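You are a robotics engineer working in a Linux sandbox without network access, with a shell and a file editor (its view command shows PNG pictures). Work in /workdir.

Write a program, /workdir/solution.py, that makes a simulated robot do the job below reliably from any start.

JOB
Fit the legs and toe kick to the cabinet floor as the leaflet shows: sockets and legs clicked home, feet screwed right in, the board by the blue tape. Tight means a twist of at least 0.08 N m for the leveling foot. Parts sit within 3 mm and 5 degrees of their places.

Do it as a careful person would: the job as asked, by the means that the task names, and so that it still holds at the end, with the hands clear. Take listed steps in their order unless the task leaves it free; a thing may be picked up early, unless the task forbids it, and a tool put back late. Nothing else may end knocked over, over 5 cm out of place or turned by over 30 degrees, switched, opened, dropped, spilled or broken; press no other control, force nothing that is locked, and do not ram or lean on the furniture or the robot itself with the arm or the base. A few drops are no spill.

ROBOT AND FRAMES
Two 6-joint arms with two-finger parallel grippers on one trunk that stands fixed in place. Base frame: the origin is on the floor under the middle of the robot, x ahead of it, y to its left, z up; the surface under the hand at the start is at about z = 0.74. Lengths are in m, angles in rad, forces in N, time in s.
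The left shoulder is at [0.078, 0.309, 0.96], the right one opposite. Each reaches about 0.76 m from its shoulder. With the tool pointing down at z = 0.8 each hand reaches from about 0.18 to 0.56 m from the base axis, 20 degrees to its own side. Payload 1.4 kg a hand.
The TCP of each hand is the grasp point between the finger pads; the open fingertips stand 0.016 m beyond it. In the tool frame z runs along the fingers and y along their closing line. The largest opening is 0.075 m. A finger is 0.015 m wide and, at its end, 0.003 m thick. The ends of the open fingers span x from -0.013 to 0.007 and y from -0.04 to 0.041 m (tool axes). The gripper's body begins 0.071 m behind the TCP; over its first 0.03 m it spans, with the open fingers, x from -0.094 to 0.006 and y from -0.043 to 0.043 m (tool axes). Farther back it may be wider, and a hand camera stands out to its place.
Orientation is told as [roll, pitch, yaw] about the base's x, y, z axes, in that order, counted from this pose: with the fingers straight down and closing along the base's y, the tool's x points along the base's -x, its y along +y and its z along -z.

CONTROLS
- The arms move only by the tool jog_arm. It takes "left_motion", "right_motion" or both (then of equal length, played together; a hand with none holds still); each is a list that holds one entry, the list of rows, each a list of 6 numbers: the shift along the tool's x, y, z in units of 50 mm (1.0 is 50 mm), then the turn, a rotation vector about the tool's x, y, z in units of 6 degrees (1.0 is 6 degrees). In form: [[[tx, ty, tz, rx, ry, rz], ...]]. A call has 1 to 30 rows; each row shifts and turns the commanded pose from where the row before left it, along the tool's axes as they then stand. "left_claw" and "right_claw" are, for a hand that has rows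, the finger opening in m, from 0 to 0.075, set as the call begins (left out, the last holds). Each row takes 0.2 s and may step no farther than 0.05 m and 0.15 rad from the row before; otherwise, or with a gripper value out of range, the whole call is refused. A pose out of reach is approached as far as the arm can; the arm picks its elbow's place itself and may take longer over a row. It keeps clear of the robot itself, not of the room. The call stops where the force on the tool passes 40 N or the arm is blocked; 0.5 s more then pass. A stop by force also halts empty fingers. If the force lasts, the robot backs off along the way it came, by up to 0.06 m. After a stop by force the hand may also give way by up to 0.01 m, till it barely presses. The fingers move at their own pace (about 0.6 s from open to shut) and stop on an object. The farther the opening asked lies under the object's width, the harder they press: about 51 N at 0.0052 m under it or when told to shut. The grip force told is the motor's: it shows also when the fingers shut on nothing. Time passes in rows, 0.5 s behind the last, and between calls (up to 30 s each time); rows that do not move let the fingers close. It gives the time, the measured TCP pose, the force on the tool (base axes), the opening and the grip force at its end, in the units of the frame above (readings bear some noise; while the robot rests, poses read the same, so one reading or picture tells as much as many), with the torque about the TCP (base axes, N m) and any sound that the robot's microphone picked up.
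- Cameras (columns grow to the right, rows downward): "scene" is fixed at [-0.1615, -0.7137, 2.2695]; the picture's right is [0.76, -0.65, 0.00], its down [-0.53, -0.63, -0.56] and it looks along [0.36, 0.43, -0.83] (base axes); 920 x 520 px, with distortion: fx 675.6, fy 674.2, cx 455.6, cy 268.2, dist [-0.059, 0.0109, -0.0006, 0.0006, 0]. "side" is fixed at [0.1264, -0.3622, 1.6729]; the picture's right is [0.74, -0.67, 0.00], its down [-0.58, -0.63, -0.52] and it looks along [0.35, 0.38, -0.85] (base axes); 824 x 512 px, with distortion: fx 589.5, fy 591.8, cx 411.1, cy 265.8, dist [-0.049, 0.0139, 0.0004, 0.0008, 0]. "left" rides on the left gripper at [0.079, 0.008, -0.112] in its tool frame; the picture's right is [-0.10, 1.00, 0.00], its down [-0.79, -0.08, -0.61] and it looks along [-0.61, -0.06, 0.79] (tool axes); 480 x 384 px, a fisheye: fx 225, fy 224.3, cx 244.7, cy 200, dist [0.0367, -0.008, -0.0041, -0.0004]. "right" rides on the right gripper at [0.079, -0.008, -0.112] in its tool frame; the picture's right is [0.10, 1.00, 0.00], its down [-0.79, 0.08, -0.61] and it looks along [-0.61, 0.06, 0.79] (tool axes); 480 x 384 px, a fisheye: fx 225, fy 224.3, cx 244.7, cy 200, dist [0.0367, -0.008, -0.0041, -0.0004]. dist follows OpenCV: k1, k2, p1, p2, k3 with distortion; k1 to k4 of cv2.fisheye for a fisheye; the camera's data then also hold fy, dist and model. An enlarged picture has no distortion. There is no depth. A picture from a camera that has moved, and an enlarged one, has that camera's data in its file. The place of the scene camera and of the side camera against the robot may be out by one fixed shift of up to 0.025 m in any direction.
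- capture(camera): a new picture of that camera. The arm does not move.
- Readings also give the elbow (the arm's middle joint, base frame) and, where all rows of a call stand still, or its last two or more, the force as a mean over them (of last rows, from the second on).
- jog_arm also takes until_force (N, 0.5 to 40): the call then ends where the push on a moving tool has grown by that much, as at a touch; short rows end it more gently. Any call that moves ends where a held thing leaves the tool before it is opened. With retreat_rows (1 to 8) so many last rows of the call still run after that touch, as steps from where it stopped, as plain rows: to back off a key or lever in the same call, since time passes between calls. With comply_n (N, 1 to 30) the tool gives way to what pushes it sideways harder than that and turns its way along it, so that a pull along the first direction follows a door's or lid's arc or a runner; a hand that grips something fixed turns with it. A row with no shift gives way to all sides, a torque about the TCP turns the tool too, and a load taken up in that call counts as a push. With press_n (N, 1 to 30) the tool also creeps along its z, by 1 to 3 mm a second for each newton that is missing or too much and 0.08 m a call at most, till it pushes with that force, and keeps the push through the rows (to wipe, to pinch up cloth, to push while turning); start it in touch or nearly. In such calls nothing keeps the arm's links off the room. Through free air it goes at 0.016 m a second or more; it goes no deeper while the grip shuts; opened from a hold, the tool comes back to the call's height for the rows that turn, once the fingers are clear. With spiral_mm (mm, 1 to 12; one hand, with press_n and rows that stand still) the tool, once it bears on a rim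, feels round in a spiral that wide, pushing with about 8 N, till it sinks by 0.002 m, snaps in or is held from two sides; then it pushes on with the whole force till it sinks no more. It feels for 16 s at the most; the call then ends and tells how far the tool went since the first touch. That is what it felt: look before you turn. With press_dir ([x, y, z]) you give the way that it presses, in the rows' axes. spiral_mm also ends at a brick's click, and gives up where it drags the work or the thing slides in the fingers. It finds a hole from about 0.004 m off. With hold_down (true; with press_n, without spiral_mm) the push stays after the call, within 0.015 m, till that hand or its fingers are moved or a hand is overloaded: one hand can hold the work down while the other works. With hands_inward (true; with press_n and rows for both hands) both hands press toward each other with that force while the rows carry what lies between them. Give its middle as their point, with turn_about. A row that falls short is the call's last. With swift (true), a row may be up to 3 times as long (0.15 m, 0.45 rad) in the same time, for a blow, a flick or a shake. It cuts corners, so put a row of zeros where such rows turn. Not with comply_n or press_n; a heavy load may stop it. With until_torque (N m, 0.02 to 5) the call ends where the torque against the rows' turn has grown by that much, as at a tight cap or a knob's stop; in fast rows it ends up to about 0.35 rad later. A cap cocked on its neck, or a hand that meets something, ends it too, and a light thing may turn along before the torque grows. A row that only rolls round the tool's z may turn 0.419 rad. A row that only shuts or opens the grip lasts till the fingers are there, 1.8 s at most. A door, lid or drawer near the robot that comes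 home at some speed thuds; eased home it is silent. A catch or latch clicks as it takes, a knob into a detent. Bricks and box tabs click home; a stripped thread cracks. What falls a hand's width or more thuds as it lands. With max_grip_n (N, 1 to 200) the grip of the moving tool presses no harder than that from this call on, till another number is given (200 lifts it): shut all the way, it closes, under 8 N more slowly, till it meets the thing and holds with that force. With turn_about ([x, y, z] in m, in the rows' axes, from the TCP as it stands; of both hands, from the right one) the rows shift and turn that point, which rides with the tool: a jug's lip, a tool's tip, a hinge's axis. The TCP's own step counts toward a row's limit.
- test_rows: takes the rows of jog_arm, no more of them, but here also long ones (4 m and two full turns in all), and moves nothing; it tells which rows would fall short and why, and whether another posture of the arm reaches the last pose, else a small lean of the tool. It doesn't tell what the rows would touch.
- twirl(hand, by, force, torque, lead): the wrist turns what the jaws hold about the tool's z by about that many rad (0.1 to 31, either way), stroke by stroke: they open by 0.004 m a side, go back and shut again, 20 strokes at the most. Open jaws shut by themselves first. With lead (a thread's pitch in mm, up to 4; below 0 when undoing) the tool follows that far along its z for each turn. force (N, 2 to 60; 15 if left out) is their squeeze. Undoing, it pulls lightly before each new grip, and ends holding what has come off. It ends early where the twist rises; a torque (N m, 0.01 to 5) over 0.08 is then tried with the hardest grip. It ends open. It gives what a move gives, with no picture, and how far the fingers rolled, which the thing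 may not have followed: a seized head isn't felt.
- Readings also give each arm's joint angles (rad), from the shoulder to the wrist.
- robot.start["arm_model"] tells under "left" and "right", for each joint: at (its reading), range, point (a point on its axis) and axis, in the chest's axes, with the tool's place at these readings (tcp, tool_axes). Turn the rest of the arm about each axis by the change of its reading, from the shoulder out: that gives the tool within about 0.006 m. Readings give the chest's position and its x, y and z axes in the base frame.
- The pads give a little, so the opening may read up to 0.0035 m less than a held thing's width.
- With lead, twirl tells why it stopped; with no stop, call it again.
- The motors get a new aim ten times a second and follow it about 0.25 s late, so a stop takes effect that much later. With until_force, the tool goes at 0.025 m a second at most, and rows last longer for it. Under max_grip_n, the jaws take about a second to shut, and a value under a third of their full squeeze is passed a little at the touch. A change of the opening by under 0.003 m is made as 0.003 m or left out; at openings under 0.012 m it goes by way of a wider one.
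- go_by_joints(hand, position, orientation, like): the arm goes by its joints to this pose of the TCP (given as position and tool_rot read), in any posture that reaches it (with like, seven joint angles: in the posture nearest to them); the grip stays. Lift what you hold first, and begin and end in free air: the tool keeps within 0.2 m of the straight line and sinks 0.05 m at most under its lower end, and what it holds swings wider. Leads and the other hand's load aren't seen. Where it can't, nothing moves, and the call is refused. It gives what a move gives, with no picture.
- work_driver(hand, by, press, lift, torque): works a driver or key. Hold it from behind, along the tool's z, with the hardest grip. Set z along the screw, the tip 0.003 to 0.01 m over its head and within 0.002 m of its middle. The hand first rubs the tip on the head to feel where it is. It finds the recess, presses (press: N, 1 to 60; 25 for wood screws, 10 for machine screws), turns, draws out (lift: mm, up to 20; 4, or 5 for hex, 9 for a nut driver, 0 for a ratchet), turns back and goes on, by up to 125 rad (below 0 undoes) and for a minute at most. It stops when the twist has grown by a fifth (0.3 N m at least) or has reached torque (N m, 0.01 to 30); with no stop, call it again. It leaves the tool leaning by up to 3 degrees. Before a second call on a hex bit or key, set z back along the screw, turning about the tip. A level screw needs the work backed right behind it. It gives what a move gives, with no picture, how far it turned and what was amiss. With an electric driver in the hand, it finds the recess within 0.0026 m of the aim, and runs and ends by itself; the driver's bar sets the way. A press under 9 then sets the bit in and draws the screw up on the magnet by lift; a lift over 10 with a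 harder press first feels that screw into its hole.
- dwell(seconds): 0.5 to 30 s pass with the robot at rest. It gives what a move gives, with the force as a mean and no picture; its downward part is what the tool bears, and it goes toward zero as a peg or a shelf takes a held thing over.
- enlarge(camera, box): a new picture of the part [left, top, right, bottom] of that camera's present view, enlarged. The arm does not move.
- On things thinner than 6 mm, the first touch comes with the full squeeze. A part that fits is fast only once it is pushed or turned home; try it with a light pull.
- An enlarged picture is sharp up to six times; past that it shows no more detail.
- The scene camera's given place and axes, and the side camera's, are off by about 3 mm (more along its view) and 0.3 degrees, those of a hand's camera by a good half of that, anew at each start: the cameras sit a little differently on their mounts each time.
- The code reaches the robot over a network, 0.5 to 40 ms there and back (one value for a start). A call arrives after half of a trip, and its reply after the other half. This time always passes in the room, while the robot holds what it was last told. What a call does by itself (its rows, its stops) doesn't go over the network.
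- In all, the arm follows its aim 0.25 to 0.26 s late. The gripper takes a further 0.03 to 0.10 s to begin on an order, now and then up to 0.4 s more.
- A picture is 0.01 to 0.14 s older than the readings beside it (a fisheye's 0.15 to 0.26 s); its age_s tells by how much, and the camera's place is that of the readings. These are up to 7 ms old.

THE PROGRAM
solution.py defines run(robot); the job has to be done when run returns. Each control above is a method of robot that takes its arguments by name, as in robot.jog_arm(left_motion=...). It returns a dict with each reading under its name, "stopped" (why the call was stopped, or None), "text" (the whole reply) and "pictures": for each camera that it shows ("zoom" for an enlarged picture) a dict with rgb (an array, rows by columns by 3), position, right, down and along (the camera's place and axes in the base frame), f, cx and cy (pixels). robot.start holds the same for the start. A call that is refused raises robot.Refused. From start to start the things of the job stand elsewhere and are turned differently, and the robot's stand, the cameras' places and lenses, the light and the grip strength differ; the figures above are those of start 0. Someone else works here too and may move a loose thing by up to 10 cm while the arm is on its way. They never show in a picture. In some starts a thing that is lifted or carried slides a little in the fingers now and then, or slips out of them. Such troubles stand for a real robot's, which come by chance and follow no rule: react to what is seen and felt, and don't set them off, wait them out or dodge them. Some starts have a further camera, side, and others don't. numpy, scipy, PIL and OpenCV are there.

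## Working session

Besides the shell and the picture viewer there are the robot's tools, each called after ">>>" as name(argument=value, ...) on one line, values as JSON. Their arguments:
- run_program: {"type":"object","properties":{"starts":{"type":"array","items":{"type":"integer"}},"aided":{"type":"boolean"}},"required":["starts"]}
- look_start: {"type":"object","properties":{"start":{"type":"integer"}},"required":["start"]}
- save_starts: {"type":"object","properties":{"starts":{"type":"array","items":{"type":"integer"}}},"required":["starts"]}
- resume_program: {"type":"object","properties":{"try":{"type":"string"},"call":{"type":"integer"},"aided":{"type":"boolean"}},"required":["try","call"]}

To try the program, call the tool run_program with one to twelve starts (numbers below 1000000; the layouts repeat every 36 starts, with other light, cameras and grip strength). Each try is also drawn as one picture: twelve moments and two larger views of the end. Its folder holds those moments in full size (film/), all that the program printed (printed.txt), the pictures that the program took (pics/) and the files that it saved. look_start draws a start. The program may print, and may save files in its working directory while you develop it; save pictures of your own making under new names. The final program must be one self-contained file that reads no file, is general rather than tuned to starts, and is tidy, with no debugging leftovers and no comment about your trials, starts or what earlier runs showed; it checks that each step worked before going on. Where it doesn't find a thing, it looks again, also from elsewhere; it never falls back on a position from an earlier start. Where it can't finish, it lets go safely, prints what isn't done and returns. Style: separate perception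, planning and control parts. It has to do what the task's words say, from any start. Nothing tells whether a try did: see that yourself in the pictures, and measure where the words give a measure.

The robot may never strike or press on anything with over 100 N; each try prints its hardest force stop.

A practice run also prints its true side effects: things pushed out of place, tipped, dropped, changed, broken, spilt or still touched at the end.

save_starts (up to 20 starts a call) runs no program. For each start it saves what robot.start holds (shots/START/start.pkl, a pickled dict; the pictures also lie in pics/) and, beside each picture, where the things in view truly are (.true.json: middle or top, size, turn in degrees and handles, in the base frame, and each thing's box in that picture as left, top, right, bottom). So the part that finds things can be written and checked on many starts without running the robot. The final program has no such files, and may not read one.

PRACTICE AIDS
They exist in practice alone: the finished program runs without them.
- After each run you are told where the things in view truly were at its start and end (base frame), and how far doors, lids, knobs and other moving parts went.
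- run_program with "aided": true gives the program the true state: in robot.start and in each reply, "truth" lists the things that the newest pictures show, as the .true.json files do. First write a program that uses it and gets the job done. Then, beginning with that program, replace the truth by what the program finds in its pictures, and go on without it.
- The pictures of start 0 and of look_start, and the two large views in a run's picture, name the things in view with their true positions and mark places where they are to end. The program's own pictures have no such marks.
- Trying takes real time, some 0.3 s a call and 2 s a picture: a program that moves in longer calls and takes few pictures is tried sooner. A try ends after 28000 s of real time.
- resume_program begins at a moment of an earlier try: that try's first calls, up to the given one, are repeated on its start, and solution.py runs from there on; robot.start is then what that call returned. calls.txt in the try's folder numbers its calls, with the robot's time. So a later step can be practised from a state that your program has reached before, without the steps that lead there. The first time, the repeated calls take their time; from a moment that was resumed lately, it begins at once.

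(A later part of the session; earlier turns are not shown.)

```bash
cd /workdir && cat src/f_fit.py src/g_job.py
```

```text
DIP = 7 * MM  # fine moves end with this much of a descent
FULL_TURN = 2 * np.pi * THREAD_LENGTH / THREAD_PITCH  # takes a foot to the end of its thread
FREE_RUN, SURELY_TIGHT = FULL_TURN - 45 * DEG, FULL_TURN + 90 * DEG
TIGHT = 0.08  # N m
RUNNING_PUSH, TIGHTENING_PUSH = 5.0, 13.0  # these raise the friction of the socket, against which a foot is turned


class Fitter:
    """The hands' skills. Each checks its result and raises Setback if that is amiss."""

    def __init__(self, world, planner, scout):
        self.world, self.planner, self.scout = world, planner, scout

    # ---------------------------------------------------------------- taking and leaving

    def over(self, arm, tool, thing):
        """The tool's pose, raised until the fingertips clear the top of the thing."""
        top = apply(thing.pose, thing.shape.corners)[:, 2].max()
        return self.planner.above(arm, tool, max(HOVER, top + 28 * MM - tool[2, 3]))

    def close_in(self, arm, thing, grasp, opening, measure):
        """Bring the open fingers round a thing, measuring it anew on the way."""
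        planned = thing.middle
        self.scout.go(arm, arm.linkage.read_joints(self.over(arm, thing.pose @ grasp, thing)), opening)
        for count in range(6):
            measure()
            goal = thing.pose @ grasp
            if np.linalg.norm(thing.middle - planned) > 25 * MM or arm.linkage.slack(arm.linkage.read_joints(goal)) < -0.05:
                raise Setback(f"the {thing.shape.name} is not where the hand can take it")
            if np.linalg.norm(place_of(goal) - place_of(arm.pose)) < (1.5 + 0.3 * count) * MM:
                break
            if arm.steer(goal, 6 * MM, DIP, until_force=10) and arm.pose[2, 3] - goal[2, 3] > 4 * MM:
                raise Setback(f"something is in the fingers' way to the {thing.shape.name}")
        arm.tare()

    def take(self, move):
        arm, thing = move.arm, move.thing
        opening = self.planner.roomy_costs(arm, (thing.pose @ move.grasp)[None], move.width, HOVER, [thing])[1][0]
        self.close_in(arm, thing, move.grasp, opening, lambda: self.scout.sight(arm, thing))
        arm.grip()
        self.world.loose.remove(thing)
        arm.load = Load(thing, inverse(arm.pose) @ thing.pose, move.width)
        arm.load.seat[1, 3] -= apply(arm.load.seat, thing.shape.middle)[1]
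        if not arm.holds(move.width) or arm.steer(self.planner.above(arm, arm.pose, HOVER), 8 * MM, until_force=14):
            self.world.lose(thing)
            self.let_go(arm, opening)
            raise Setback(f"the {thing.shape.name} did not come up with the hand")
        self.check_hold(arm)
        if not self.scout.sight_load(arm, fresh=True):
            raise Setback(f"the {thing.shape.name} in the hand can't be made out")
        aside = np.clip(apply(arm.load.seat, thing.shape.middle)[1], -2 * MM, 2 * MM)
        arm.linkage.errors[12] -= aside / 2
        arm.load.seat[1, 3] -= aside / 2

    @staticmethod
    def check_hold(arm):
        if not arm.holds(arm.load.width):
            raise Setback(f"the {arm.load.thing.shape.name} slipped out of the hand")

    def let_go(self, arm, opening):
        """Open the fingers and lift them clear of what they held."""
        thing = arm.load.thing
        arm.relax()
        thing.pose, arm.load = arm.pose @ arm.load.seat, None
        arm.play([], claw=opening, rest=4)
        arm.steer(self.over(arm, arm.pose, thing), step=8 * MM)

    def carry(self, arm, goal, rise):
        """Bring the load over its goal; returns the goal as spun for the arm, and the opening to let go with."""
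        goal, opening = self.planner.spin_for(arm, goal, rise)
        self.scout.go(arm, arm.linkage.read_joints(shift(0, 0, rise) @ goal @ inverse(arm.load.seat)))
        self.check_hold(arm)
        return goal, opening

    def set_down(self, arm, goal):
        """Stand or lay the load on the panel."""
        thing = arm.load.thing
        goal, opening = self.carry(arm, goal, 22 * MM)
        seen_level = inverse(self.world.panel.pose)
        goal = self.scout.sight_panel(arm, arm.view()).pose @ seen_level @ goal
        self.scout.sight_load(arm)
        goal = spun_like(goal, thing.pose) if thing.shape.round else goal
        for height in (9 * MM, 5 * MM):
            arm.steer(shift(0, 0, height) @ goal @ inverse(arm.load.seat), 6 * MM, DIP)
        arm.tare()
        arm.steer(shift(0, 0, -2.5 * MM) @ goal @ inverse(arm.load.seat), step=1.5 * MM, until_force=3.5)
        self.let_go(arm, opening)
        self.world.loose.append(thing)
        self.scout.sight(arm, thing)

    def back_off(self, arm):
        """Lift a hand out from among the parts."""
        arm.relax()
        if self.planner.clearance(arm, arm.joints[None], arm.width, load=arm.load)[0] < 15 * MM:
            if not arm.load and 5 * MM < arm.width < 60 * MM:
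                arm.play([], claw=arm.width + 12 * MM, rest=4)
            arm.steer(self.planner.above(arm, arm.pose, 45 * MM), step=6 * MM, until_force=20)

    def put_aside(self, arm):
        """Set the load down wherever the hand can."""
        self.set_down(arm, self.planner.resting_place(arm))

    def rake(self, thing, arm, tool, draw):
        """Hook a part that is too far to grasp with the shut fingertips, and draw it nearer."""
        hook = inverse(thing.pose) @ tool
        self.scout.go(arm, arm.linkage.read_joints(self.planner.above(arm, tool, 25 * MM)), 0.0)
        for height in (14 * MM, 9 * MM):
            self.scout.sight(arm, thing)
            arm.steer(self.planner.above(arm, thing.pose @ hook, height), step=6 * MM, until_force=8)
        arm.tare()
        arm.steer(shift(0, 0, -4 * MM) @ thing.pose @ hook, step=1.5 * MM, until_force=3)
        arm.steer(shift(*draw) @ arm.pose, step=5 * MM, until_force=15)
        arm.steer(self.planner.above(arm, arm.pose, 40 * MM), step=6 * MM)
        thing.pose = shift(*draw) @ thing.pose
        self.world.lose(thing)

    # ---------------------------------------------------------------- putting parts in

    def line_up(self, arm, gauge):
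        """Steer the load to just over the mouth of its place, as the gauge shows it; returns its home."""
        load, shape = arm.load, arm.load.thing.shape
        for count in range(10):
            self.check_hold(arm)
            home = gauge()
            home = spun_like(home, load.thing.pose) if shape.round else home
            misses = apply(inverse(home) @ load.thing.pose, TIPS.get(shape, np.zeros((1, 3))))
            gap, aside = misses[:, 2].min() - DEPTH[shape], np.linalg.norm(misses[:, :2], axis=1).max()
            askew = np.linalg.norm(rotation_vector(load.thing.pose @ inverse(home)))
            if count and gap < 8 * MM and aside < (0.45 + 0.15 * count) * MM and askew < (1.2 + 0.2 * count) * DEG:
                break
            if askew > 5 * DEG and np.isinf(self.planner.pose_costs(arm, (home @ inverse(load.seat))[None], load.width, 0, reserve=0)[0]):
                raise Setback(f"the {shape.name} has shifted in the hand")
            wanted = home @ shift(0, 0, DEPTH[shape] + (4.5 if count else 6.5) * MM)
            if askew < 0.7 * DEG and shape is not BOARD:
                wanted[:3, :3] = load.thing.pose[:3, :3]
            arm.steer(wanted @ inverse(load.seat), 4 * MM, DIP, until_force=9)
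        return home

    def slide_in(self, arm, gauge, rest=0.0):
        """Slide the load into the mouth of its place and on toward its rest height.

        Returns the plunge, and its depth at which the load is to rest.
        """
        load, shape = arm.load, arm.load.thing.shape
        for _ in range(4):
            home = self.line_up(arm, gauge)
            height = apply(inverse(home) @ load.thing.pose, TIPS.get(shape, np.zeros((1, 3))))[:, 2].mean()
            plunge, mouth = Plunge(arm, place_of(load.seat) * (shape is not BOARD), -home[:3, 2]), height - DEPTH[shape]
            plunge.go(mouth + 8 * MM)
            if plunge.depth < mouth + 5 * MM:
                plunge.wiggle(5, 2.5 * MM)
                plunge.go(mouth + 9 * MM)
            self.check_hold(arm)
            if plunge.depth > mouth + 5 * MM:
                plunge.go(height - rest + 1 * MM, until_force=7)
                return plunge, height - rest
            plunge.go(mouth - 9 * MM)
        raise Setback(f"the {shape.name} would not go into its place")

    @staticmethod
    def press_home(plunge, force, done):
        """Press until done; in between, let the hand give way to whatever wedges the load."""
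        for attempt in range(3):
            if not done():
                if attempt:
                    plunge.arm.relax()
                    plunge.start = shift(*-plunge.depth * plunge.down) @ plunge.arm.pose
                    plunge.wiggle(min(force, 12), 1.5 * MM)
                plunge.press(force + 3 * attempt)

    def show_leg(self, arm, home, rise):
        """Measure a held leg over the bare panel, for its end is lost against a dark socket."""
        inward = 70 * MM * unit((place_of(self.world.panel.pose) - place_of(home)) * [1, 1, 0])
        goal = self.planner.spin_for(arm, home, rise)[0]
        joints = arm.linkage.read_joints(shift(*inward + rise * UP) @ goal @ inverse(arm.load.seat))
        if arm.linkage.slack(joints) > SLACK / 2:
            self.scout.go(arm, joints)
            self.check_hold(arm)
            self.scout.sight_load(arm)

    def insert(self, arm, hole, lean):
        """Slide the load into its place and press it home; what takes it may lean by so many degrees."""
        thing, shape = arm.load.thing, arm.load.thing.shape
        rest, clicking, clicks = THREAD_LENGTH if shape is FOOT else 0.0, shape in (SOCKET, LEG), arm.clicks
        if shape is LEG:
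            self.show_leg(arm, self.world.home(shape, hole), DEPTH[shape] + 18 * MM)
        _, opening = self.carry(arm, self.world.home(shape, hole), DEPTH[shape] + 18 * MM)
        plunge, bottom = self.slide_in(arm, lambda: self.scout.gauge(arm, hole, lean), rest)
        if clicking:
            self.press_home(plunge, 32, lambda: arm.clicks > clicks)
        else:
            plunge.press(5)
            self.press_home(plunge, 7, lambda: plunge.depth > bottom - 2 * MM)
        self.let_go(arm, opening)
        thing.pose = self.world.home(shape, hole) @ shift(0, 0, rest)
        self.world.fitted[shape, hole] = thing
        if clicking and arm.clicks > clicks:
            return
        height = self.scout.height_of_fitted(arm, shape, hole, rise=5)
        if clicking or height is None or height > rest + 3.5 * MM:
            self.world.lose(self.world.fitted.pop((shape, hole)))
            raise Setback(f"the {shape.name} did not go right home")

    # ---------------------------------------------------------------- the board

    def take_board(self, move, pinch):
        """Pinch the board lightly, lift it out of its stand and only then grip it hard."""
        arm, board = move.arm, move.thing
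        self.close_in(arm, board, pinch, 60 * MM, lambda: self.scout.sight(arm, board))
        arm.grip(8)
        self.world.loose.remove(board)
        arm.load = Load(board, inverse(move.grasp), move.width)
        arm.steer(self.planner.above(arm, arm.pose, HOVER), step=3 * MM)
        arm.grip()
        self.check_hold(arm)
        self.scout.sight_load(arm, fresh=True)

    def insert_board(self, arm, lean):
        """Slide the board down into both channels; lean is its pose against its home on the way in."""
        board = arm.load.thing
        self.carry(arm, self.world.home(BOARD, None) @ lean, DEPTH[BOARD] + 14 * MM)
        watcher = self.scout.post_watcher(arm, self.scout.on_panel(0, 0.11, 0.04), 0.5, 55 * DEG)
        plunge, bottom = self.slide_in(arm, lambda: self.scout.gauge_board(arm, watcher) @ lean)
        plunge.press(8)
        self.press_home(plunge, 14, lambda: plunge.depth > bottom - 1.5 * MM)
        self.scout.gauge_board(arm, watcher)
        self.let_go(arm, 30 * MM)
        self.world.fitted[BOARD, None] = board

    # ---------------------------------------------------------------- screwing

    def foot_height(self, arm, hole):
        height = self.scout.height_of_fitted(arm, FOOT, hole)
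        if height is None:
            raise Setback("the foot to be screwed in can't be made out")
        return height

    def stroke(self, crank, hole, steps, push):
        def counted():
            for step in steps:
                self.world.turned[hole] += step
                yield step

        crank.stroke(counted(), push)

    def watch_crank(self, crank, hole):
        """Check that the open hand is still round the foot's home, and that the foot sinks as it should."""
        height = self.foot_height(crank.arm, hole)
        if np.linalg.norm(crank.miss(self.world.home(FOOT, hole))[:2]) > 4 * MM:
            raise Setback("the hand has strayed from the foot")
        if abs(height - crank.height) > 2.5 * MM:
            self.world.turned[hole] = np.clip(FULL_TURN * (1 - (height - 1 * MM) / THREAD_LENGTH), 0, FREE_RUN)
            self.world.tight.discard(hole)
            raise Setback("the foot does not follow its thread")

    def screw(self, hole):
        """Screw a foot in until it is tight."""
        foot, turned = self.world.fitted[FOOT, hole], self.world.turned
        height = THREAD_LENGTH * max(1 - turned[hole] / FULL_TURN, 0)
        foot.pose = self.world.home(FOOT, hole) @ shift(0, 0, THREAD_LENGTH / 2)
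        arm, grasp, sweep = self.planner.stroke(foot)
        foot.pose = self.world.home(FOOT, hole) @ shift(0, 0, height)
        self.close_in(arm, foot, grasp, opening_for(FOOT_WIDTH), lambda: self.foot_height(arm, hole))
        crank = Crank(arm, self.world.home(FOOT, hole), grasp, sweep, height)
        crank.rehearse(lambda: self.scout.sight_panel(arm, arm.view()) and self.world.home(FOOT, hole))
        while turned[hole] < FREE_RUN - 1 * DEG:
            self.stroke(crank, hole, [min(sweep, FREE_RUN - turned[hole])], RUNNING_PUSH)
            self.watch_crank(crank, hole)
        (self.tighten_with_clip if hole in CLIP_HOLES else self.tighten)(crank, hole)
        self.watch_crank(crank, hole)
        arm.steer(self.over(arm, arm.pose, foot), 8 * MM)

    def tighten(self, crank, hole):
        """Turn a foot on past the end of its thread, where its leg turns along, and press harder until the twist is enough."""
        push = TIGHTENING_PUSH
        while hole not in self.world.tight:
            if push > 2 * TIGHTENING_PUSH:
                raise Setback("the foot does not come tight")
            self.stroke(crank, hole, np.array([0.8, 0.1, 0.1]) * crank.sweep, push)
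            if self.world.turned[hole] > SURELY_TIGHT:
                push += 4
                if crank.added_twist > TIGHT:
                    self.world.tight.add(hole)

    def tighten_with_clip(self, crank, hole):
        """Turn a foot on in small steps until it is tight, while the other hand's camera watches the clip on its leg.

        A clip that is taken past its home is taken on round, for turning back would loosen the foot.
        """
        channel, span, world = apply(self.world.home(CLIP, hole), CLIP_CHANNEL.middle), 24 * DEG, self.world
        seen = []  # the clip's turn, and the foot's

        def next_step():
            """How far to turn on; None if the clip is hidden where it matters."""
            yaw = self.scout.clip_turn(watcher, hole)
            if yaw is None:
                far = hole in world.tight and seen and seen[-1][0] % (2 * np.pi) + seen[-1][1] - world.turned[hole] > 2 * span
                return span if far else None
            seen.append((yaw, world.turned[hole]))
            yaws = np.array(seen)[:, 0]
            followed = wrap(np.median(yaws[:5]) - yaws[-2:])
            if followed.min() > 2.5 * DEG or crank.added_twist > TIGHT * (1.2 if followed[-1] > 1 * DEG else 1.8):
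                world.tight.add(hole)
            if hole not in world.tight:
                return (0.2 if followed[-1] > 2.5 * DEG else 1.5 if followed[-1] > 1 * DEG else 3.2) * DEG
            left = yaw % (2 * np.pi)
            return 0.0 if abs(yaw) < 4.5 * DEG else max(left - 14 * DEG, 0.7 * left)

        def steps():
            room = span
            while room > 1 * DEG and (step := next_step()):
                yield min(room, step)
                room -= step

        for first in np.array([0, 0.5, 1, 0.25, 0.75]) * (crank.sweep - span):
            crank.swing(first + span)
            swept = crank.arm.body()
            crank.swing(first)
            watcher = self.scout.post_watcher(crank.arm, channel, 0.38, 50 * DEG, swept)
            for _ in range(25):
                step = next_step()
                if step == 0:
                    return
                if step is None:
                    break
                self.stroke(crank, hole, steps(), TIGHTENING_PUSH)
        raise Setback("the clip does not come round to its place")


# ======================================================================================
# The job
# ======================================================================================


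class Job:
    TRIES = 6

    def __init__(self, robot):
        self.robot, self.world = robot, World()
        self.arms = [Arm(robot, side) for side in ("left", "right")]
        self.planner = Planner(self.world, self.arms)
        self.scout = Scout(self.world, self.arms, self.planner)
        self.fitter = Fitter(self.world, self.planner, self.scout)

    def far_first(self, holes):
        return sorted(holes, key=lambda hole: -min(np.linalg.norm(place_of(self.world.home(SOCKET, hole)) - arm.linkage.base)
                                                   for arm in self.arms))

    def bring(self, shape, hole, attempt):
        """Make one move toward having a part of that shape in its place."""
        if self.world.last_seen is not None or not self.world.at_hand(shape):
            self.scout.look_into(shape, hole)
            self.scout.find_missing()
        things = self.world.at_hand(shape)
        for thing in things:
            self.scout.learn_ends(thing)
        things = [thing for thing in things if thing.ends_known]
        if not things:
            raise Setback(f"no {shape.name} is at hand")
        self.world.move_panel(level(self.world.panel.pose, PANEL_Z))
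        move = self.planner.next_move(things, self.world.home(shape, hole), 1.0 * attempt)
        if move is None:
            self.fitter.rake(*self.planner.rake(things))
        else:
            self.fitter.take(move)
            if move.final:
                self.fitter.insert(move.arm, hole, 1.2 if attempt or shape is FOOT else 0.5)
            else:
                self.fitter.set_down(move.arm, move.goal)

    def fit(self, shape, hole, attempt):
        for _ in range(8):
            if (shape, hole) not in self.world.fitted:
                self.bring(shape, hole, attempt)
        if (shape, hole) not in self.world.fitted:
            raise Setback(f"no {shape.name} could be brought to its place")
        if shape is FOOT:
            self.fitter.screw(hole)

    def fit_board(self, attempt):
        board = next((thing for thing in self.world.loose if thing.shape is BOARD), None) or self.scout.find_board()
        self.world.move_panel(level(self.world.panel.pose, PANEL_Z))
        home = self.world.home(BOARD, None)
        move, pinch = self.planner.board_move(board, home)
        self.fitter.take_board(move, pinch)
        self.fitter.insert_board(move.arm, inverse(home) @ move.goal)

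    def recover(self):
        """Free the hands after a setback, and find again what has gone astray."""
        for arm in self.arms:
            if arm.load and not arm.holds(arm.load.width):
                self.world.last_seen, arm.load = place_of(arm.pose), None
            self.fitter.back_off(arm)
        if self.world.panel:
            self.scout.check_panel()
        for arm in self.arms:
            if arm.load:
                self.fitter.put_aside(arm)

    def persist(self, step, *args):
        """Try a step until it works; returns whether it did."""
        for attempt in range(self.TRIES):
            try:
                if attempt:
                    self.recover()
                step(*args, attempt)
                return True
            except Setback as setback:
                print(f"Setback: {setback}.")
        return False

    def prepare(self, attempt):
        self.scout.learn_arms()
        self.scout.survey()

    def work(self):
        for shape in (SOCKET, CLIP, LEG, FOOT):
            for hole in self.far_first(PLACES[shape]):
                if not self.persist(self.fit, shape, hole):
                    return
        self.persist(self.fit_board)
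```

```bash
cd /workdir && cat dev_head.py dev_main.py dev_1.py dev_r.py dev_x.py dev_s.py lg.sh x1.py; ls runs | tail -30
```

```text
# ---------------------------------------------------------------- dev
import pickle,time,sys,traceback
np.set_printoptions(precision=4,suppress=True,linewidth=200)
class Spy:
    def __init__(s,robot):
        s.r=robot;s.start=robot.start;s.Refused=robot.Refused;s.n=0;s.truth=robot.start.get('truth');s.clock=robot.start.get('clock',0);s.pic=None;s.npic=0;s.last=None
    def __getattr__(s,name):
        f=getattr(s.r,name)
        def g(**k):
            r=f(**k);s.n+=1;s.clock=r.get('clock',s.clock);s.last=r
            if r.get('pictures'): s.pic=list(r['pictures'].values())[0];s.truth=r.get('truth');s.npic+=1
            return r
        return g
def packed(p):
    q=dict(p);q['rgb']=cv2.imencode('.jpg',np.asarray(p['rgb'],np.uint8),[cv2.IMWRITE_JPEG_QUALITY,97,cv2.IMWRITE_JPEG_SAMPLING_FACTOR,cv2.IMWRITE_JPEG_SAMPLING_FACTOR_444])[1];return q
def guarded(f):
    def g(robot):
        try: f(robot)
        except Exception as e:
            tb=traceback.extract_tb(e.__traceback__);print('CRASH',repr(e),[(t.name,t.lineno) for t in tb[-4:]])
    return g

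import io,functools,os
LOG=open('log.txt','w');G={}
def log(*a):
    s=G.get('spy');print('%4d %6.1f'%((s.n,s.clock) if s else (0,0)),*a,file=LOG,flush=True)
def mm(v): return '['+' '.join('%.1f'%x for x in np.ravel(v)/MM)+']'
def dg(v): return '['+' '.join('%.1f'%x for x in np.ravel(v)/DEG)+']'
def tw(a,b): t=twist_between(a,b);return mm(t[:3])+dg(t[3:])
def brief(x):
    if isinstance(x,Arm): return x.side
    if isinstance(x,Shape): return x.name
    if isinstance(x,Thing): return '%s@%s/%.0f'%(x.shape.name,mm(x.middle),lean_of(x.pose)/DEG)
    if isinstance(x,Move): return '%s %s c%.1f lean%.0f al%.0f %s'%(x.arm.side,brief(x.thing),x.cost,np.arccos(-(x.thing.pose@x.grasp)[2,2].clip(-1,1))/DEG,np.arccos(-x.grasp[2,2].clip(-1,1))/DEG,'final' if x.final else 'stage'+mm(place_of(x.goal)))
    if isinstance(x,(str,int,bool)): return str(x)
    if isinstance(x,float): return '%.4f'%x
    return ''
def trace(cls,name,after=None,before=True):
    f=getattr(cls,name)
    @functools.wraps(f)
    def g(self,*a,**k):
        if before: log(name,*[b for b in map(brief,a) if b])
        r=f(self,*a,**k)
        if after:
            t=after(self,r,*a)
            if t: log('   ',name,'>',t)
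        return r
    setattr(cls,name,g)
SHAPES={s.name:s for s in (CLIP_RING,CLIP_CHANNEL,PANEL,SOCKET,LEG,FOOT,CLIP,BOARD,LEAFLET,RACK,ROBOT_BEAM,HAND,LINK)}
class Pk(pickle.Pickler):
    def persistent_id(s,o):
        if isinstance(o,Shape): return o.name
        if isinstance(o,Spy): return 'spy'
        if isinstance(o,View) : return 'view'
class Up(pickle.Unpickler):
    def persistent_load(s,i): return G['spy'] if i=='spy' else None if i=='view' else SHAPES[i]
    def find_class(s,m,n): return globals()[n] if n in globals() and m.split('.')[0] not in('numpy','builtins') else super().find_class(m,n)
def state(job):
    return dict(world=job.world.__dict__,arms=[{**a.__dict__,'linkage':a.linkage.errors} for a in job.arms])
def flat(o):
    if isinstance(o,(Thing,Load)):
        if id(o) not in flat.seen: flat.seen[id(o)]=('OBJ',type(o).__name__,id(o),{k:flat(v) for k,v in o.__dict__.items()})
        return flat.seen[id(o)]
    if isinstance(o,Shape): return ('SHAPE',o.name)
    if isinstance(o,(Spy,View)): return None
    if isinstance(o,dict): return ('DICT',[(flat(k),flat(v)) for k,v in o.items()])
    if isinstance(o,list): return [flat(v) for v in o]
    if isinstance(o,tuple): return ('TUP',[flat(v) for v in o])
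    return o
def unflat(o,seen):
    if isinstance(o,list): return [unflat(v,seen) for v in o]
    if not isinstance(o,tuple): return o
    if o[0]=='SHAPE': return SHAPES[o[1]]
    if o[0]=='DICT': return {unflat(k,seen):unflat(v,seen) for k,v in o[1]}
    if o[0]=='TUP': return tuple(unflat(v,seen) for v in o[1])
    if o[2] not in seen: seen[o[2]]=globals()[o[1]](**{k:unflat(v,seen) for k,v in o[3].items()})
    return seen[o[2]]
STATES={};CALLS=[]
def checkpoint(job,tag=''):
    flat.seen={};STATES[G['spy'].n]=pickle.dumps(flat(state(job)));pickle.dump(STATES,open('states.pkl','wb'));log('CHECKPOINT',tag)
def restore(job,folder,n):
    st=unflat(pickle.loads(pickle.load(open(folder+'/states.pkl','rb'))[n]),{})
    job.world.__dict__.update(st['world'])
    for a,d in zip(job.arms,st['arms']):
        a.linkage.errors=d['linkage']
        for k in d:
            if k not in('robot','linkage','lens'): setattr(a,k,d[k])
_cap=Spy.__getattr__
def _spy(s,name):
    g=_cap(s,name)
    def h(**k):
        r=g(**k)
        if name in('capture','enlarge'): s.cam=k['camera']
        elif r.get('stopped') or r.get('heard'): log('      !',str(r.get('stopped'))[15:75],'|',r.get('heard'),[r.get(h+'_force') for h in('left','right') if h+'_motion' in k] if r.get('heard') else '')
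        if name=='jog_arm' and 'job' in G:
            a=[a for a in G['job'].arms if a.side+'_motion' in k][0];CALLS.append((s.n,a.side,a.aim,k,{x:y for x,y in r.items() if x.startswith(a.side) or x in('stopped','heard')},sys._getframe(3).f_code.co_name))
        return r
    return h
Spy.__getattr__=_spy
def pic(): return '#%d'%(G['spy'].npic+G.get('pic0',0))
VIEWS=[]
_locate=locate
def locate(view,shape,guess,cov,others=()):
    s=_locate(view,shape,guess,cov,others)
    if G.get('verbose'):
        log('      see',pic(),shape.name,'m%.2f d%.2f v%.2f'%(s.match,s.detail,s.in_view),tw(guess@shift(*shape.middle),s.pose@shift(*shape.middle)))
        VIEWS.append(dict(n=G['spy'].n,pic=G['spy'].npic+G.get('pic0',0),side='left' if view.linkage.sense<0 else 'right',errors=view.linkage.errors.copy(),mount=view.mount,width=[a.width for a in G['job'].arms if a.linkage is view.linkage][0],shape=shape.name,guess=guess.copy(),cov=cov,pose=s.pose.copy(),others=[(o.shape.name,o.pose.copy()) for o in others]))
    return s
_print=print
def print(*a,**k):
    if 'file' not in k: log('PRINT',*a)
    _print(*a,**k)
def tru(job,hole,names=('leveling foot','cabinet leg','leg socket','toe kick clip')):
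    T=G['spy'].truth
    if not T: return ''
    T=T['things'] if isinstance(T,dict) else T
    f=[t for t in T if t['name']=='cabinet floor']
    if f: G['tp']=f[0]
    f=G.get('tp')
    if not f: return ''
    P=shift(*f['centre'][:2],PANEL_Z)@turn('z',f['yaw']*DEG);out=[]
    for t in T:
        p=apply(inverse(P),np.array(t['centre']))/MM
        if hole is None:
            if t['name']=='toe kick board': out.append('board%s t%s y%.0f'%(mm(p*MM),t['tilt'],wrap((t['yaw']-f['yaw'])*DEG)/DEG))
        elif t['name'] in names and np.hypot(*(p[:2]-HOLES[hole]))<25:
            out.append('%s(%.0f %.0f %.0f t%s y%.0f)'%(t['name'].split()[-1],*(p[:2]-HOLES[hole]),p[2],t['tilt'],wrap((t['yaw']-f['yaw'])*DEG)/DEG))
    return ' T:'+' '.join(out)
def setup(robot):
    spy=G['spy']=Spy(robot);job=G['job']=Job(spy)
    for n in('take','set_down','rake','insert','screw','let_go','back_off','put_aside','take_board','insert_board','tighten_with_clip','straighten','lift_off'):
        if hasattr(Fitter,n): trace(Fitter,n)
    trace(Fitter,'stroke',lambda s,r,c,hole,*a:'%.0f tw %.2f add %.2f'%(s.world.turned[hole]/DEG,c.twists[-1],c.added_twist),False)
    trace(Fitter,'foot_height',lambda s,r,arm,hole,*a:'h %.1f off%s'%(r/MM,mm(apply(inverse(s.world.home(FOOT,hole)),s.world.fitted[FOOT,hole].middle)[:2]))+tru(job,hole),False)
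    trace(Crank,'miss',lambda s,r,*a:'@%.0f '%(s.angle/DEG)+mm(r[:3])+dg(r[3:]),False)
    trace(Crank,'swing',lambda s,r,*a:s.push and '@%.0f F%s T%s'%(s.angle/DEG,s.arm.force.round(0),s.arm.torque),False)
    def after_go(s,r,depth,force=0,*a):
        t='%.1f/%.0fN%s d %.1f off%s F%s T%s'%(depth/MM,force,' wig' if a else '',s.depth/MM,tw(shift(*s.depth*s.down)@s.start@shift(*s.point),s.arm.pose@shift(*s.point)),s.arm.force.round(0),s.arm.torque)
        if G.get('flex') and force>=10:
            v=s.arm.view();W=job.world;g=W.panel.pose;x=_locate(v,PANEL,g,camera_doubt(v,place_of(g),5,1.5),job.scout.in_the_way(s.arm))
            true=g@inverse(x.pose)@s.arm.linkage.true_pose(s.arm.joints);t+=' cam'+tw(s.arm.pose,true)
            G.setdefault('FLEX',[]).append((s.arm.side,s.arm.linkage.errors.copy(),s.arm.joints,true,s.arm.force,s.arm.torque,force,x.match,s.point));pickle.dump(G['FLEX'],open('flex.pkl','wb'))
        return t
    trace(Plunge,'go',after_go,False)
    trace(Fitter,'close_in',lambda s,r,arm,th,g,*a:tw(th.pose@g,arm.pose),False)
    trace(Scout,'gauge',lambda s,r,arm,hole,*a:tw(spun_like(r,arm.load.thing.pose) if arm.load.thing.shape.round else r,arm.load.thing.pose)+' rl%.1f'%(lean_of(r,s.world.panel.pose)/DEG)+tru(job,hole),False)
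    trace(Arm,'grip',lambda s,r,*a:'w %.1f'%(s.width/MM),False)
    for n in('find_missing','learn_ends','find_board','find_panel','check_panel'): trace(Scout,n,lambda s,r,*a:'',n!='learn_ends')
    f=Job.bring
    def bring(self,shape,hole,*a):
        checkpoint(self,'%s %s'%(shape.name,hole));return f(self,shape,hole,*a)
    Job.bring=bring
    trace(Scout,'clip_turn',lambda s,r,w,hole:('None' if r is None else '%.1f'%(r/DEG))+' @%.0f'%(s.world.turned[hole]/DEG)+tru(job,hole,('toe kick clip','leveling foot')),False)
    trace(Scout,'post_watcher',lambda s,r,arm,p,*a:mm(apply(inverse(s.world.panel.pose),place_of(r.pose@r.mount))),False)
    trace(Scout,'gauge_board',lambda s,r,arm,w:tw(np.eye(4),inverse(r)@arm.load.thing.pose)+' F'+str(arm.force.round(0))+tru(job,None),False)
    f3=Job.fit_board
    def fit_board(self,*a): checkpoint(job,'board');return f3(self,*a)
    Job.fit_board=fit_board
    f2=Fitter.screw
    def screw(self,*a): checkpoint(job,'screw');return f2(self,*a)
    Fitter.screw=screw
    return job
def finish(job):
    checkpoint(job,'end');pickle.dump(VIEWS,open('views.pkl','wb'));pickle.dump(CALLS,open('calls.pkl','wb'))
    _print('t %.0f n %d fitted %d'%(G['spy'].clock,G['spy'].n,len(job.world.fitted)))
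@guarded
def run(robot):
    job=setup(robot)
    try:
        job.prepare(0)
        for t in job.world.loose: log(brief(t),t.ends_known)
        G['verbose']=1;G['flex']=True
        job.TRIES=4
        job.work()
    finally: finish(job)
@guarded
def run(robot):
    job=setup(robot)
    key=round(robot.start['clock'],1)
    folder,n=min(RESUME,key=lambda r:abs(r[2]-key))[:2]
    restore(job,'/workdir/runs/'+folder,n);G['spy'].n+=n;G['pic0']=len(robot.start.get('pictures') or {})
    for a in job.arms: a.note(robot.start)
    try:
        G['verbose']=1;G['flex']=FLEX
        job.TRIES=3
        STEP(job)
    finally: finish(job)
RESUME=[('027_start5',513,687.8)]
FLEX=False
def STEP(job): job.work()
REC=[]
_identify=identify
def identify(view,shapes,spot,support,others):
    t=_identify(view,shapes,spot,support,others)
    REC.append(dict(pic=G['spy'].npic,side='left' if view.linkage.sense<0 else 'right',errors=view.linkage.errors.copy(),mount=view.mount,width=WIDEST,shapes=[s.name for s in shapes],spot=spot,support=support,others=[(o.shape.name,o.pose.copy()) for o in others],found=t and (t.shape.name,t.pose.copy())))
    return t
@guarded
def run(robot):
    job=setup(robot)
    try:
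        G['verbose']=1
        job.prepare(0)
        for t in job.world.loose: log(brief(t),t.ends_known)
        checkpoint(job,'survey')
        sc=job.scout;sc.missing=lambda:[SOCKET,LEG,FOOT,CLIP]
        job.world.loose=[t for t in job.world.loose if t.shape is BOARD];job.world.ground=TABLE_Z+.09
        for (x,y),_ in sc.PART_SPOTS:
            sc.look_over(sc.on_panel(x*1.15,y),sc.missing(),bearing=job.planner.random.uniform(-.8,.8),slant=35*DEG)
    finally:
        pickle.dump(REC,open('rec.pkl','wb'));finish(job)
#!/bin/bash
# lg.sh run from to [see]
f=$(ls -d /workdir/runs/$1*|head -1)/log.txt
if [ -z "$4" ]; then awk -v a=$2 -v b=$3 '$1>=a && $1<=b' $f | grep -v -e " see " -e "CHECKP" -e back_off; else awk -v a=$2 -v b=$3 '$1>=a && $1<=b' $f; fi | sed -E 's/^ *([0-9]+) +[0-9.]+ +/\1 /; s/the force on the tool changed.*\| None/force/; s/^([0-9]+) ! .*(force)/\1 !\2/; s/ +/ /g; s/F\[ /F[/' | sed -E "s/socket\(/s(/g; s/leg\(/l(/g; s/foot\(/f(/g; s/clip\(/c(/g; s/cabinet floor/panel/; s/height_of_load/hgt/" | cut -c1-150
from w5 import *
import sys
C=calls(sys.argv[1])
for c in C:
    if int(sys.argv[2])<=c['n']<=int(sys.argv[3]):
        L=c['L'];P=lambda q:place_of(L.forward(q))*1e3;s=c['side'];r=c['rep']
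        print(c['n'],c['fn'][:6],len(c['k'][s+'_motion'][0]),'Q',P(c['q']).round(1),'lag',(P(c['a1'])-P(c['q'])).round(1),(rotation_vector(L.forward(c['a1'])@inverse(L.forward(c['q'])))/DEG).round(1),'F',np.round(r.get(s+'_mean force') or r[s+'_force']),'T',r[s+'_wrist_torque'],'w%.1f'%(r[s+'_width']*1e3),'S' if r['stopped'] else '')
print(c['q'])
025_start25
025_start3
025_start5
026_start0
026_start25
026_start4
026_start5
027_start0
027_start25
027_start4
027_start5
028_start5
029_start0
029_start23
029_start25
029_start3
029_start4
029_start5
030_start25
030_start37
030_start38
030_start42
030_start44
030_start46
030_start47
030_start51
030_start53
030_start57
030_start63
030_start64
```

```bash
cd /workdir && cp -r src src_bak4 && cat mock.py && cat w5.py w0.py lib_truth.py ed.py && ./lg.sh 030_start37 0 100 1 | tail -12; python x1.py 030_start37 0 100 | tail -8; ./lg.sh 030_start53 0 100 1 | tail -5; python x1.py 030_start53 0 100 | tail -6
```

```text
# kinematic mock: python mock.py "[layouts]" [verbose]
import sys,os,types,pickle,time
os.environ['OMP_NUM_THREADS']='1'
from lib_truth import truth
src=open('/workdir/sol.py').read()
M=types.ModuleType('m');sys.modules['m']=M;exec(compile(src,'sol.py','exec'),M.__dict__)
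from m import *
np.set_printoptions(precision=3,suppress=True,linewidth=200)
SH={'leg socket':SOCKET,'cabinet leg':LEG,'leveling foot':FOOT,'toe kick clip':CLIP,'toe kick board':BOARD}
START=pickle.load(open('/workdir/shots/0/start.pkl','rb'))
class Fake:
    Refused=KeyError
    def __init__(s):
        s.start=START;s.t=0;s.n=0;s.pics=0;s.arms={}
    def capture(s,camera): return {'pictures':START['pictures']}
    def jog_arm(s,**k):
        h='left' if 'left_motion' in k else 'right';a=s.arms[h];T=a.aim.copy();rows=k[h+'_motion'][0];assert len(rows)<=30
        for r in rows:
            assert np.linalg.norm(r[:3])<=1.0001 and np.linalg.norm(r[3:])*6*DEG<=.15
            S=shift(*np.array(r[:3])*.05);S[:3,:3]=Rotation.from_rotvec(np.array(r[3:])*6*DEG).as_matrix();T=T@S
        q=np.clip(a.linkage.backward(T),Linkage.LOW,Linkage.HIGH);T=a.linkage.forward(q);s.t+=.2*len(rows)+.5;s.n+=1
        return {h+'_position':T[:3,3],h+'_tool_rot':Rotation.from_matrix((T@FINGERS_DOWN)[:3,:3]).as_euler('xyz'),h+'_force':[0,0,0],h+'_wrist_torque':[0,0,0],h+'_width':k.get(h+'_claw',a.width),'stopped':None}
def view(s,point=None,radius=0):
    s.robot.pics+=1;v=types.SimpleNamespace(linkage=s.linkage,pose=s.linkage.camera_pose(s.joints,s.mount));v.eye=place_of(v.pose);return v
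Arm.view=view
def press(s,*a,**k): s.arm.clicks+=1
Plunge.press=press
_grip=Arm.grip
def grip(s,*a): _grip(s,*a);s.width=.04
Arm.grip=grip;Arm.holds=lambda s,w:s.width==.04
M.locate=lambda v,sh,g,c,o=():Sighting(g.copy(),doubt(.2,.1),1,1,1)
M.refine=lambda v,sh,p,g,c,o=():Sighting(g.copy(),doubt(.2,.1),1,1,1)
def ct(s,w,h): return wrap(2*DEG-max(0,s.world.turned[h]-1085*DEG))
Scout.clip_turn=ct
_h=Scout.height_of_fitted
def hf(s,arm,shape,hole,*a,**k):
    if shape is FOOT: s.world.fitted[shape,hole].pose=s.world.home(shape,hole)@shift(0,0,max(0,.009*(1-s.world.turned[hole]/(6*np.pi))))
    return _h(s,arm,shape,hole,*a,**k)
Scout.height_of_fitted=hf
Crank.added_twist=property(lambda s:.2*(s.height==0 and len(s.twists)>28 or s.push==0 and s.height==0))
LOST=[]
_lose=World.lose
def lose(s,t): LOST.append(t);_lose(s,t)
World.lose=lose
def fm(s,*a,**k):
    s.world.loose+=LOST;LOST.clear();s.world.last_seen=None
Scout.find_missing=fm;Scout.look_into=lambda *a:None
LINE=[]
def note(cls,name,f):
    g=getattr(cls,name)
    def h(s,*a,**k):
        LINE.append(f(s,*a));return g(s,*a,**k)
    setattr(cls,name,h)
ang=lambda T:np.arccos(-T[2,2].clip(-1,1))/DEG
note(Fitter,'take',lambda s,m:m.thing.shape.name[0].upper()+m.arm.side[0]+('%.0f'%ang(m.grasp) if m.final else '%.0f'%ang(m.thing.pose@m.grasp)+('_' if m.goal[2,2]<.5 else '^')))
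note(Fitter,'rake',lambda s,t,a,tool,d:'RAKE-%s%s%.0f/%.0f'%(t.shape.name,a.side[0],ang(tool),np.linalg.norm(d)/MM))
note(Fitter,'take_board',lambda s,m,g:'B%s x%.0f p%.0f sk%.0f ln%.0f'%(m.arm.side[0],m.grasp[0,3]/MM,ang(m.grasp),np.linalg.norm(rotation_vector(g@inverse(m.grasp)))/DEG,np.arccos(m.goal[2,2].clip(-1,1))/DEG))
_st=Planner.stroke
def st(s,f):
    a,g,sw=r=_st(s,f);LINE.append('(%s%.0f/%.0f)'%(a.side[0],ang(g),sw/DEG));return r
Planner.stroke=st
M.print=lambda *a:LINE.append('<<'+' '.join(map(str,a))+'>>')
def make(s,rng=None):
    r=Fake();job=Job(r);r.arms={a.side:a for a in job.arms};W=job.world;W.ground=TABLE_Z;T=truth(s)
    f=[t for t in T if t['name']=='cabinet floor'][0];W.panel=Thing(PANEL,shift(*f['centre'][:2],PANEL_Z)@turn('z',f['yaw']*DEG))
    for t in T:
        if t['name'] in SH:
            sh=SH[t['name']];tilt=min(sh.tilts,key=lambda a:abs(a-t['tilt']*DEG));W.loose.append(Thing(sh,sh.resting(np.array(t['centre']),TABLE_Z,tilt,t['yaw']*DEG)))
            if sh is BOARD: W.fixtures.append(Thing(LEAFLET,W.loose[-1].pose@shift({5:-.08,34:-.08,0:.047,7:.09}.get(s,0),.06,0)@LEAFLET_LEAN))
    rack=find_rack(W.panel,W.at_hand(SOCKET))
    if rack is not None: W.fixtures+=[Thing(RACK,rack),Thing(RACK,rack@shift(RACK_SPAN,0,0))]
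    if rng is not None:
        for a in job.arms: a.linkage.errors=rng.normal(size=17)*Linkage.ERROR_SIZE*.8
    return job
if __name__=='__main__':
  for s in eval(sys.argv[1]):
    t0=time.time();LINE.clear();job=make(s,np.random.default_rng(s+int(sys.argv[3])) if len(sys.argv)>3 else None);job.TRIES=3
    job.work()
    L=LINE if len(sys.argv)>2 and sys.argv[2]=='1' else [x for x in LINE if x[0] in'<B' or 'RAKE' in x]
    print(s,'fit',len(job.world.fitted),'n%d t%.0f'%(job.robot.n,job.robot.t),*L,'%.0fs'%(time.time()-t0),flush=True)
from w0 import *
import sys
def calls(r):
    out=[]
    for n,side,aim,k,rep,fn in pickle.load(open(rundir(r)+'/calls.pkl','rb')):
        L=Linkage(side);a=aim.copy()
        for row in k[side+'_motion'][0]:
            S=shift(*np.array(row[:3])*.05);S[:3,:3]=Rotation.from_rotvec(np.array(row[3:])*6*DEG).as_matrix();a=a@S
        out.append(dict(n=n,side=side,a0=L.backward(aim),a1=L.backward(a),q=L.backward(tool_pose(rep,side)),rep=rep,k=k,fn=fn,L=L))
    last={}
    for c in out: c['q0']=last.get(c['side'],c['q']);last[c['side']]=c['q']
    return out
if __name__=='__main__':
  import matplotlib;matplotlib.use('Agg');import matplotlib.pyplot as plt
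  fig,ax=plt.subplots(2,6,figsize=(15,5.5))
  for i,r in enumerate(('025_start0','025_start5')):
    C=[c for c in calls(r) if c['k'].get('until_force') in(8,10) and not c['rep']['stopped']]
    d=np.array([c['a1']-c['q0'] for c in C])*1e3;l=np.array([c['a1']-c['q'] for c in C])*1e3;reach=[c['q'][1] for c in C]
    for j in range(6): ax[i,j].scatter(d[:,j].clip(-50,50),l[:,j],c=reach,s=9);ax[i,j].grid();ax[i,j].set_ylim(-14,14)
  plt.tight_layout();plt.savefig('v/a.png',dpi=85)
from u2 import *
import os
SHAPES={s.name:s for s in (CLIP_RING,CLIP_CHANNEL,PANEL,SOCKET,LEG,FOOT,CLIP,BOARD,LEAFLET,RACK,ROBOT_BEAM,HAND,LINK)}
def rundir(r): return glob.glob('/workdir/runs/%s*'%r)[0]
def pics(r): return sorted([f for f in glob.glob(rundir(r)+'/pics/*.png') if not os.path.basename(f).startswith('000_')],key=lambda f:int(os.path.basename(f).split('_')[0]))
def views(r): return pickle.load(open(rundir(r)+'/views.pkl','rb'))
def remake(r,d):
    L=Linkage(d['side']);L.errors=d['errors'];v=View(loadpic(pics(r)[d['pic']-1]),L,d['mount'],d['width'])
    return v,SHAPES[d['shape']],[Thing(SHAPES[n],p) for n,p in d['others']]
def show(r,ks,n=3,name='a',size=400):
    V=views(r);ims=[]
    for k in ks:
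        ds=[d for d in V if d['pic']==k]
        if ds:
            X=[(remake(r,d),d) for d in ds];v=X[0][0][0];im=draw(v,[(x[1],d['pose'],x[2]) for x,d in X],size/v.size[1])
        else: im=cv2.imread(pics(r)[k-1]);im=cv2.resize(im,None,fx=size/im.shape[0],fy=size/im.shape[0],interpolation=cv2.INTER_AREA)
        cv2.putText(im,str(k),(5,20),0,.7,(0,0,255),2);ims.append(im)
    sheet(ims,n,name)
if __name__=='__main__':
    import sys;show(sys.argv[1],eval(sys.argv[2]),*map(eval,sys.argv[3:4]),size=int(sys.argv[4]) if len(sys.argv)>4 else 400)
import json,pickle
def truth(s):
    th={}
    for c in ['scene','side','left','right']:
        try: t=json.load(open(f'shots/{s}/pics/000_{c}.true.json'))['things']
        except Exception: continue
        for x in t: th[(x['name'],tuple(x['centre']))]=x
    return [th[k] for k in sorted(th)]
def start(s): return pickle.load(open(f'shots/{s}/start.pkl','rb'))
import re
def sub(p,a,b,n=1):
    p='/workdir/src/'+p if '.' in p and not p.startswith('dev') else '/workdir/'+p
    s=open(p).read();assert s.count(a)>=1,('missing',a[:60]);assert n==0 or s.count(a)==n,('count',s.count(a),a[:60]);open(p,'w').write(s.replace(a,b))
def method(p,name,new):
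    """replace a def (method or function) by new text"""
    p='/workdir/src/'+p;L=open(p).read().split('\n')
    idx=[i for i,l in enumerate(L) if re.match(r'\s*def %s\('%name,l)];assert len(idx)==1,(name,idx)
    i=idx[0];ind=len(L[i])-len(L[i].lstrip());j=i+1
    while j<len(L) and (not L[j].strip() or len(L[j])-len(L[j].lstrip())>ind): j+=1
    while not L[j-1].strip(): j-=1
    while L[i-1].strip().startswith('@'): i-=1
    if not new.strip(): j+=1
    L[i:j]=new.strip('\n').split('\n') if new.strip() else [];open(p,'w').write('\n'.join(L))
2 find_panel
5 see #3 panel m1.00 d1.00 v0.87 [-0.3 -1.8 -4.5][2.3 0.8 1.8]
5 see #3 panel m1.00 d1.00 v0.87 [-0.3 -2.0 -4.5][2.3 0.9 -6.1]
5 see #3 panel m0.76 d0.76 v0.87 [-0.3 -1.8 -4.5][2.3 0.8 1.9]
5 see #3 panel m0.76 d0.76 v0.87 [-6.3 -1.8 -4.5][2.3 0.8 5.8]
7 see #4 panel m1.00 d1.00 v0.99 [-9.0 -0.7 -1.4][-0.0 0.2 0.0]
9 see #5 panel m0.86 d0.86 v0.67 [-0.8 2.8 -0.0][0.1 0.0 0.2]
11 see #6 panel m0.98 d0.98 v0.87 [-0.1 0.4 -1.0][0.4 -0.0 -0.1]
12 CHECKPOINT end
12 PRINT CRASH Setback('the left arm did not get through (None)') [('learn_arms', 1491), ('look_at', 1451), ('go', 1443), ('travel', 1322)]
3 travel 19 Q [ 190.6 -505.5 1017.8] lag [ 1.5 -0.2 -0.3] [-0.2 -0.1  0.2] F [ 1. -1.  1.] T [0.01, 0.02, -0.04] w75.0 
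4 travel 13 Q [ 304.3  195.3 1032.1] lag [ 1.6  0.9 -0.8] [ 0.1 -0.1  0.2] F [ 2. -1.  1.] T [0.01, 0.0, -0.04] w75.0 
6 travel 6 Q [ 276.2  287.  1029. ] lag [-0.5  1.2  0.2] [ 0.4  0.4 -0.1] F [2. 0. 1.] T [-0.04, -0.01, 0.03] w75.0 
8 travel 13 Q [315.6 319.6 950.4] lag [-0.3 -0.6 -0.4] [-0.2 -0.1  0.4] F [-0. -1.  1.] T [0.06, 0.02, 0.01] w75.0 
10 travel 22 Q [315.7 337.5 950.9] lag [0.2 0.4 0.6] [ 0.4 -0.1 -0.5] F [1. 1. 0.] T [0.0, 0.05, 0.01] w75.0 
12 travel 17 Q [266.  314.9 933.3] lag [  0.1  -5.5 -44.7] [-5.9 -8.5 13.7] F [1. 0. 1.] T [0.01, 0.01, -0.04] w75.0 
[ 0.1249 -0.5822  2.473   0.7462  1.8692  0.2025]
19 see #8 panel m0.85 d0.85 v0.96 [-4.5 -3.8 1.0][0.7 0.2 0.0]
21 see #9 panel m0.79 d0.79 v0.85 [3.2 -2.6 0.4][-0.1 -0.2 -0.0]
23 see #10 panel m0.78 d0.78 v0.59 [-0.0 1.0 -0.2][-0.1 0.2 -0.2]
24 CHECKPOINT end
24 PRINT CRASH Setback('the left arm did not get through (None)') [('learn_arms', 1491), ('look_at', 1451), ('go', 1443), ('travel', 1322)]
16 travel 10 Q [ 299.7  332.1 1029.8] lag [-0.4 -0.1  1.7] [-0.1 -0.2  0.4] F [ 2. -0.  1.] T [-0.01, 0.0, -0.04] w75.1 
18 travel 7 Q [201.1 398.4 978.1] lag [ 0.   1.3 -0.6] [ 0.1 -0.1  0. ] F [1. 1. 1.] T [0.0, 0.0, 0.0] w75.1 
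20 travel 11 Q [241.9 375.1 953.2] lag [ 1.9 -1.1  0.1] [-0.4 -0.2  0.3] F [-0.  0.  1.] T [0.0, 0.04, 0.01] w75.1 
22 travel 22 Q [241.4 389.  956.1] lag [0.4 0.2 0.2] [ 0.3 -0.  -0.3] F [-0.  0. -0.] T [-0.02, 0.01, 0.0] w75.1 
24 travel 17 Q [235.9 340.3 926.5] lag [ -2.   -0.6 -18.9] [ 0.1 -0.3  0.3] F [ 0. -1.  0.] T [-0.01, 0.05, 0.02] w75.1 
[-0.0886 -0.6826  2.5199  0.8387  1.8426  0.4941]
```

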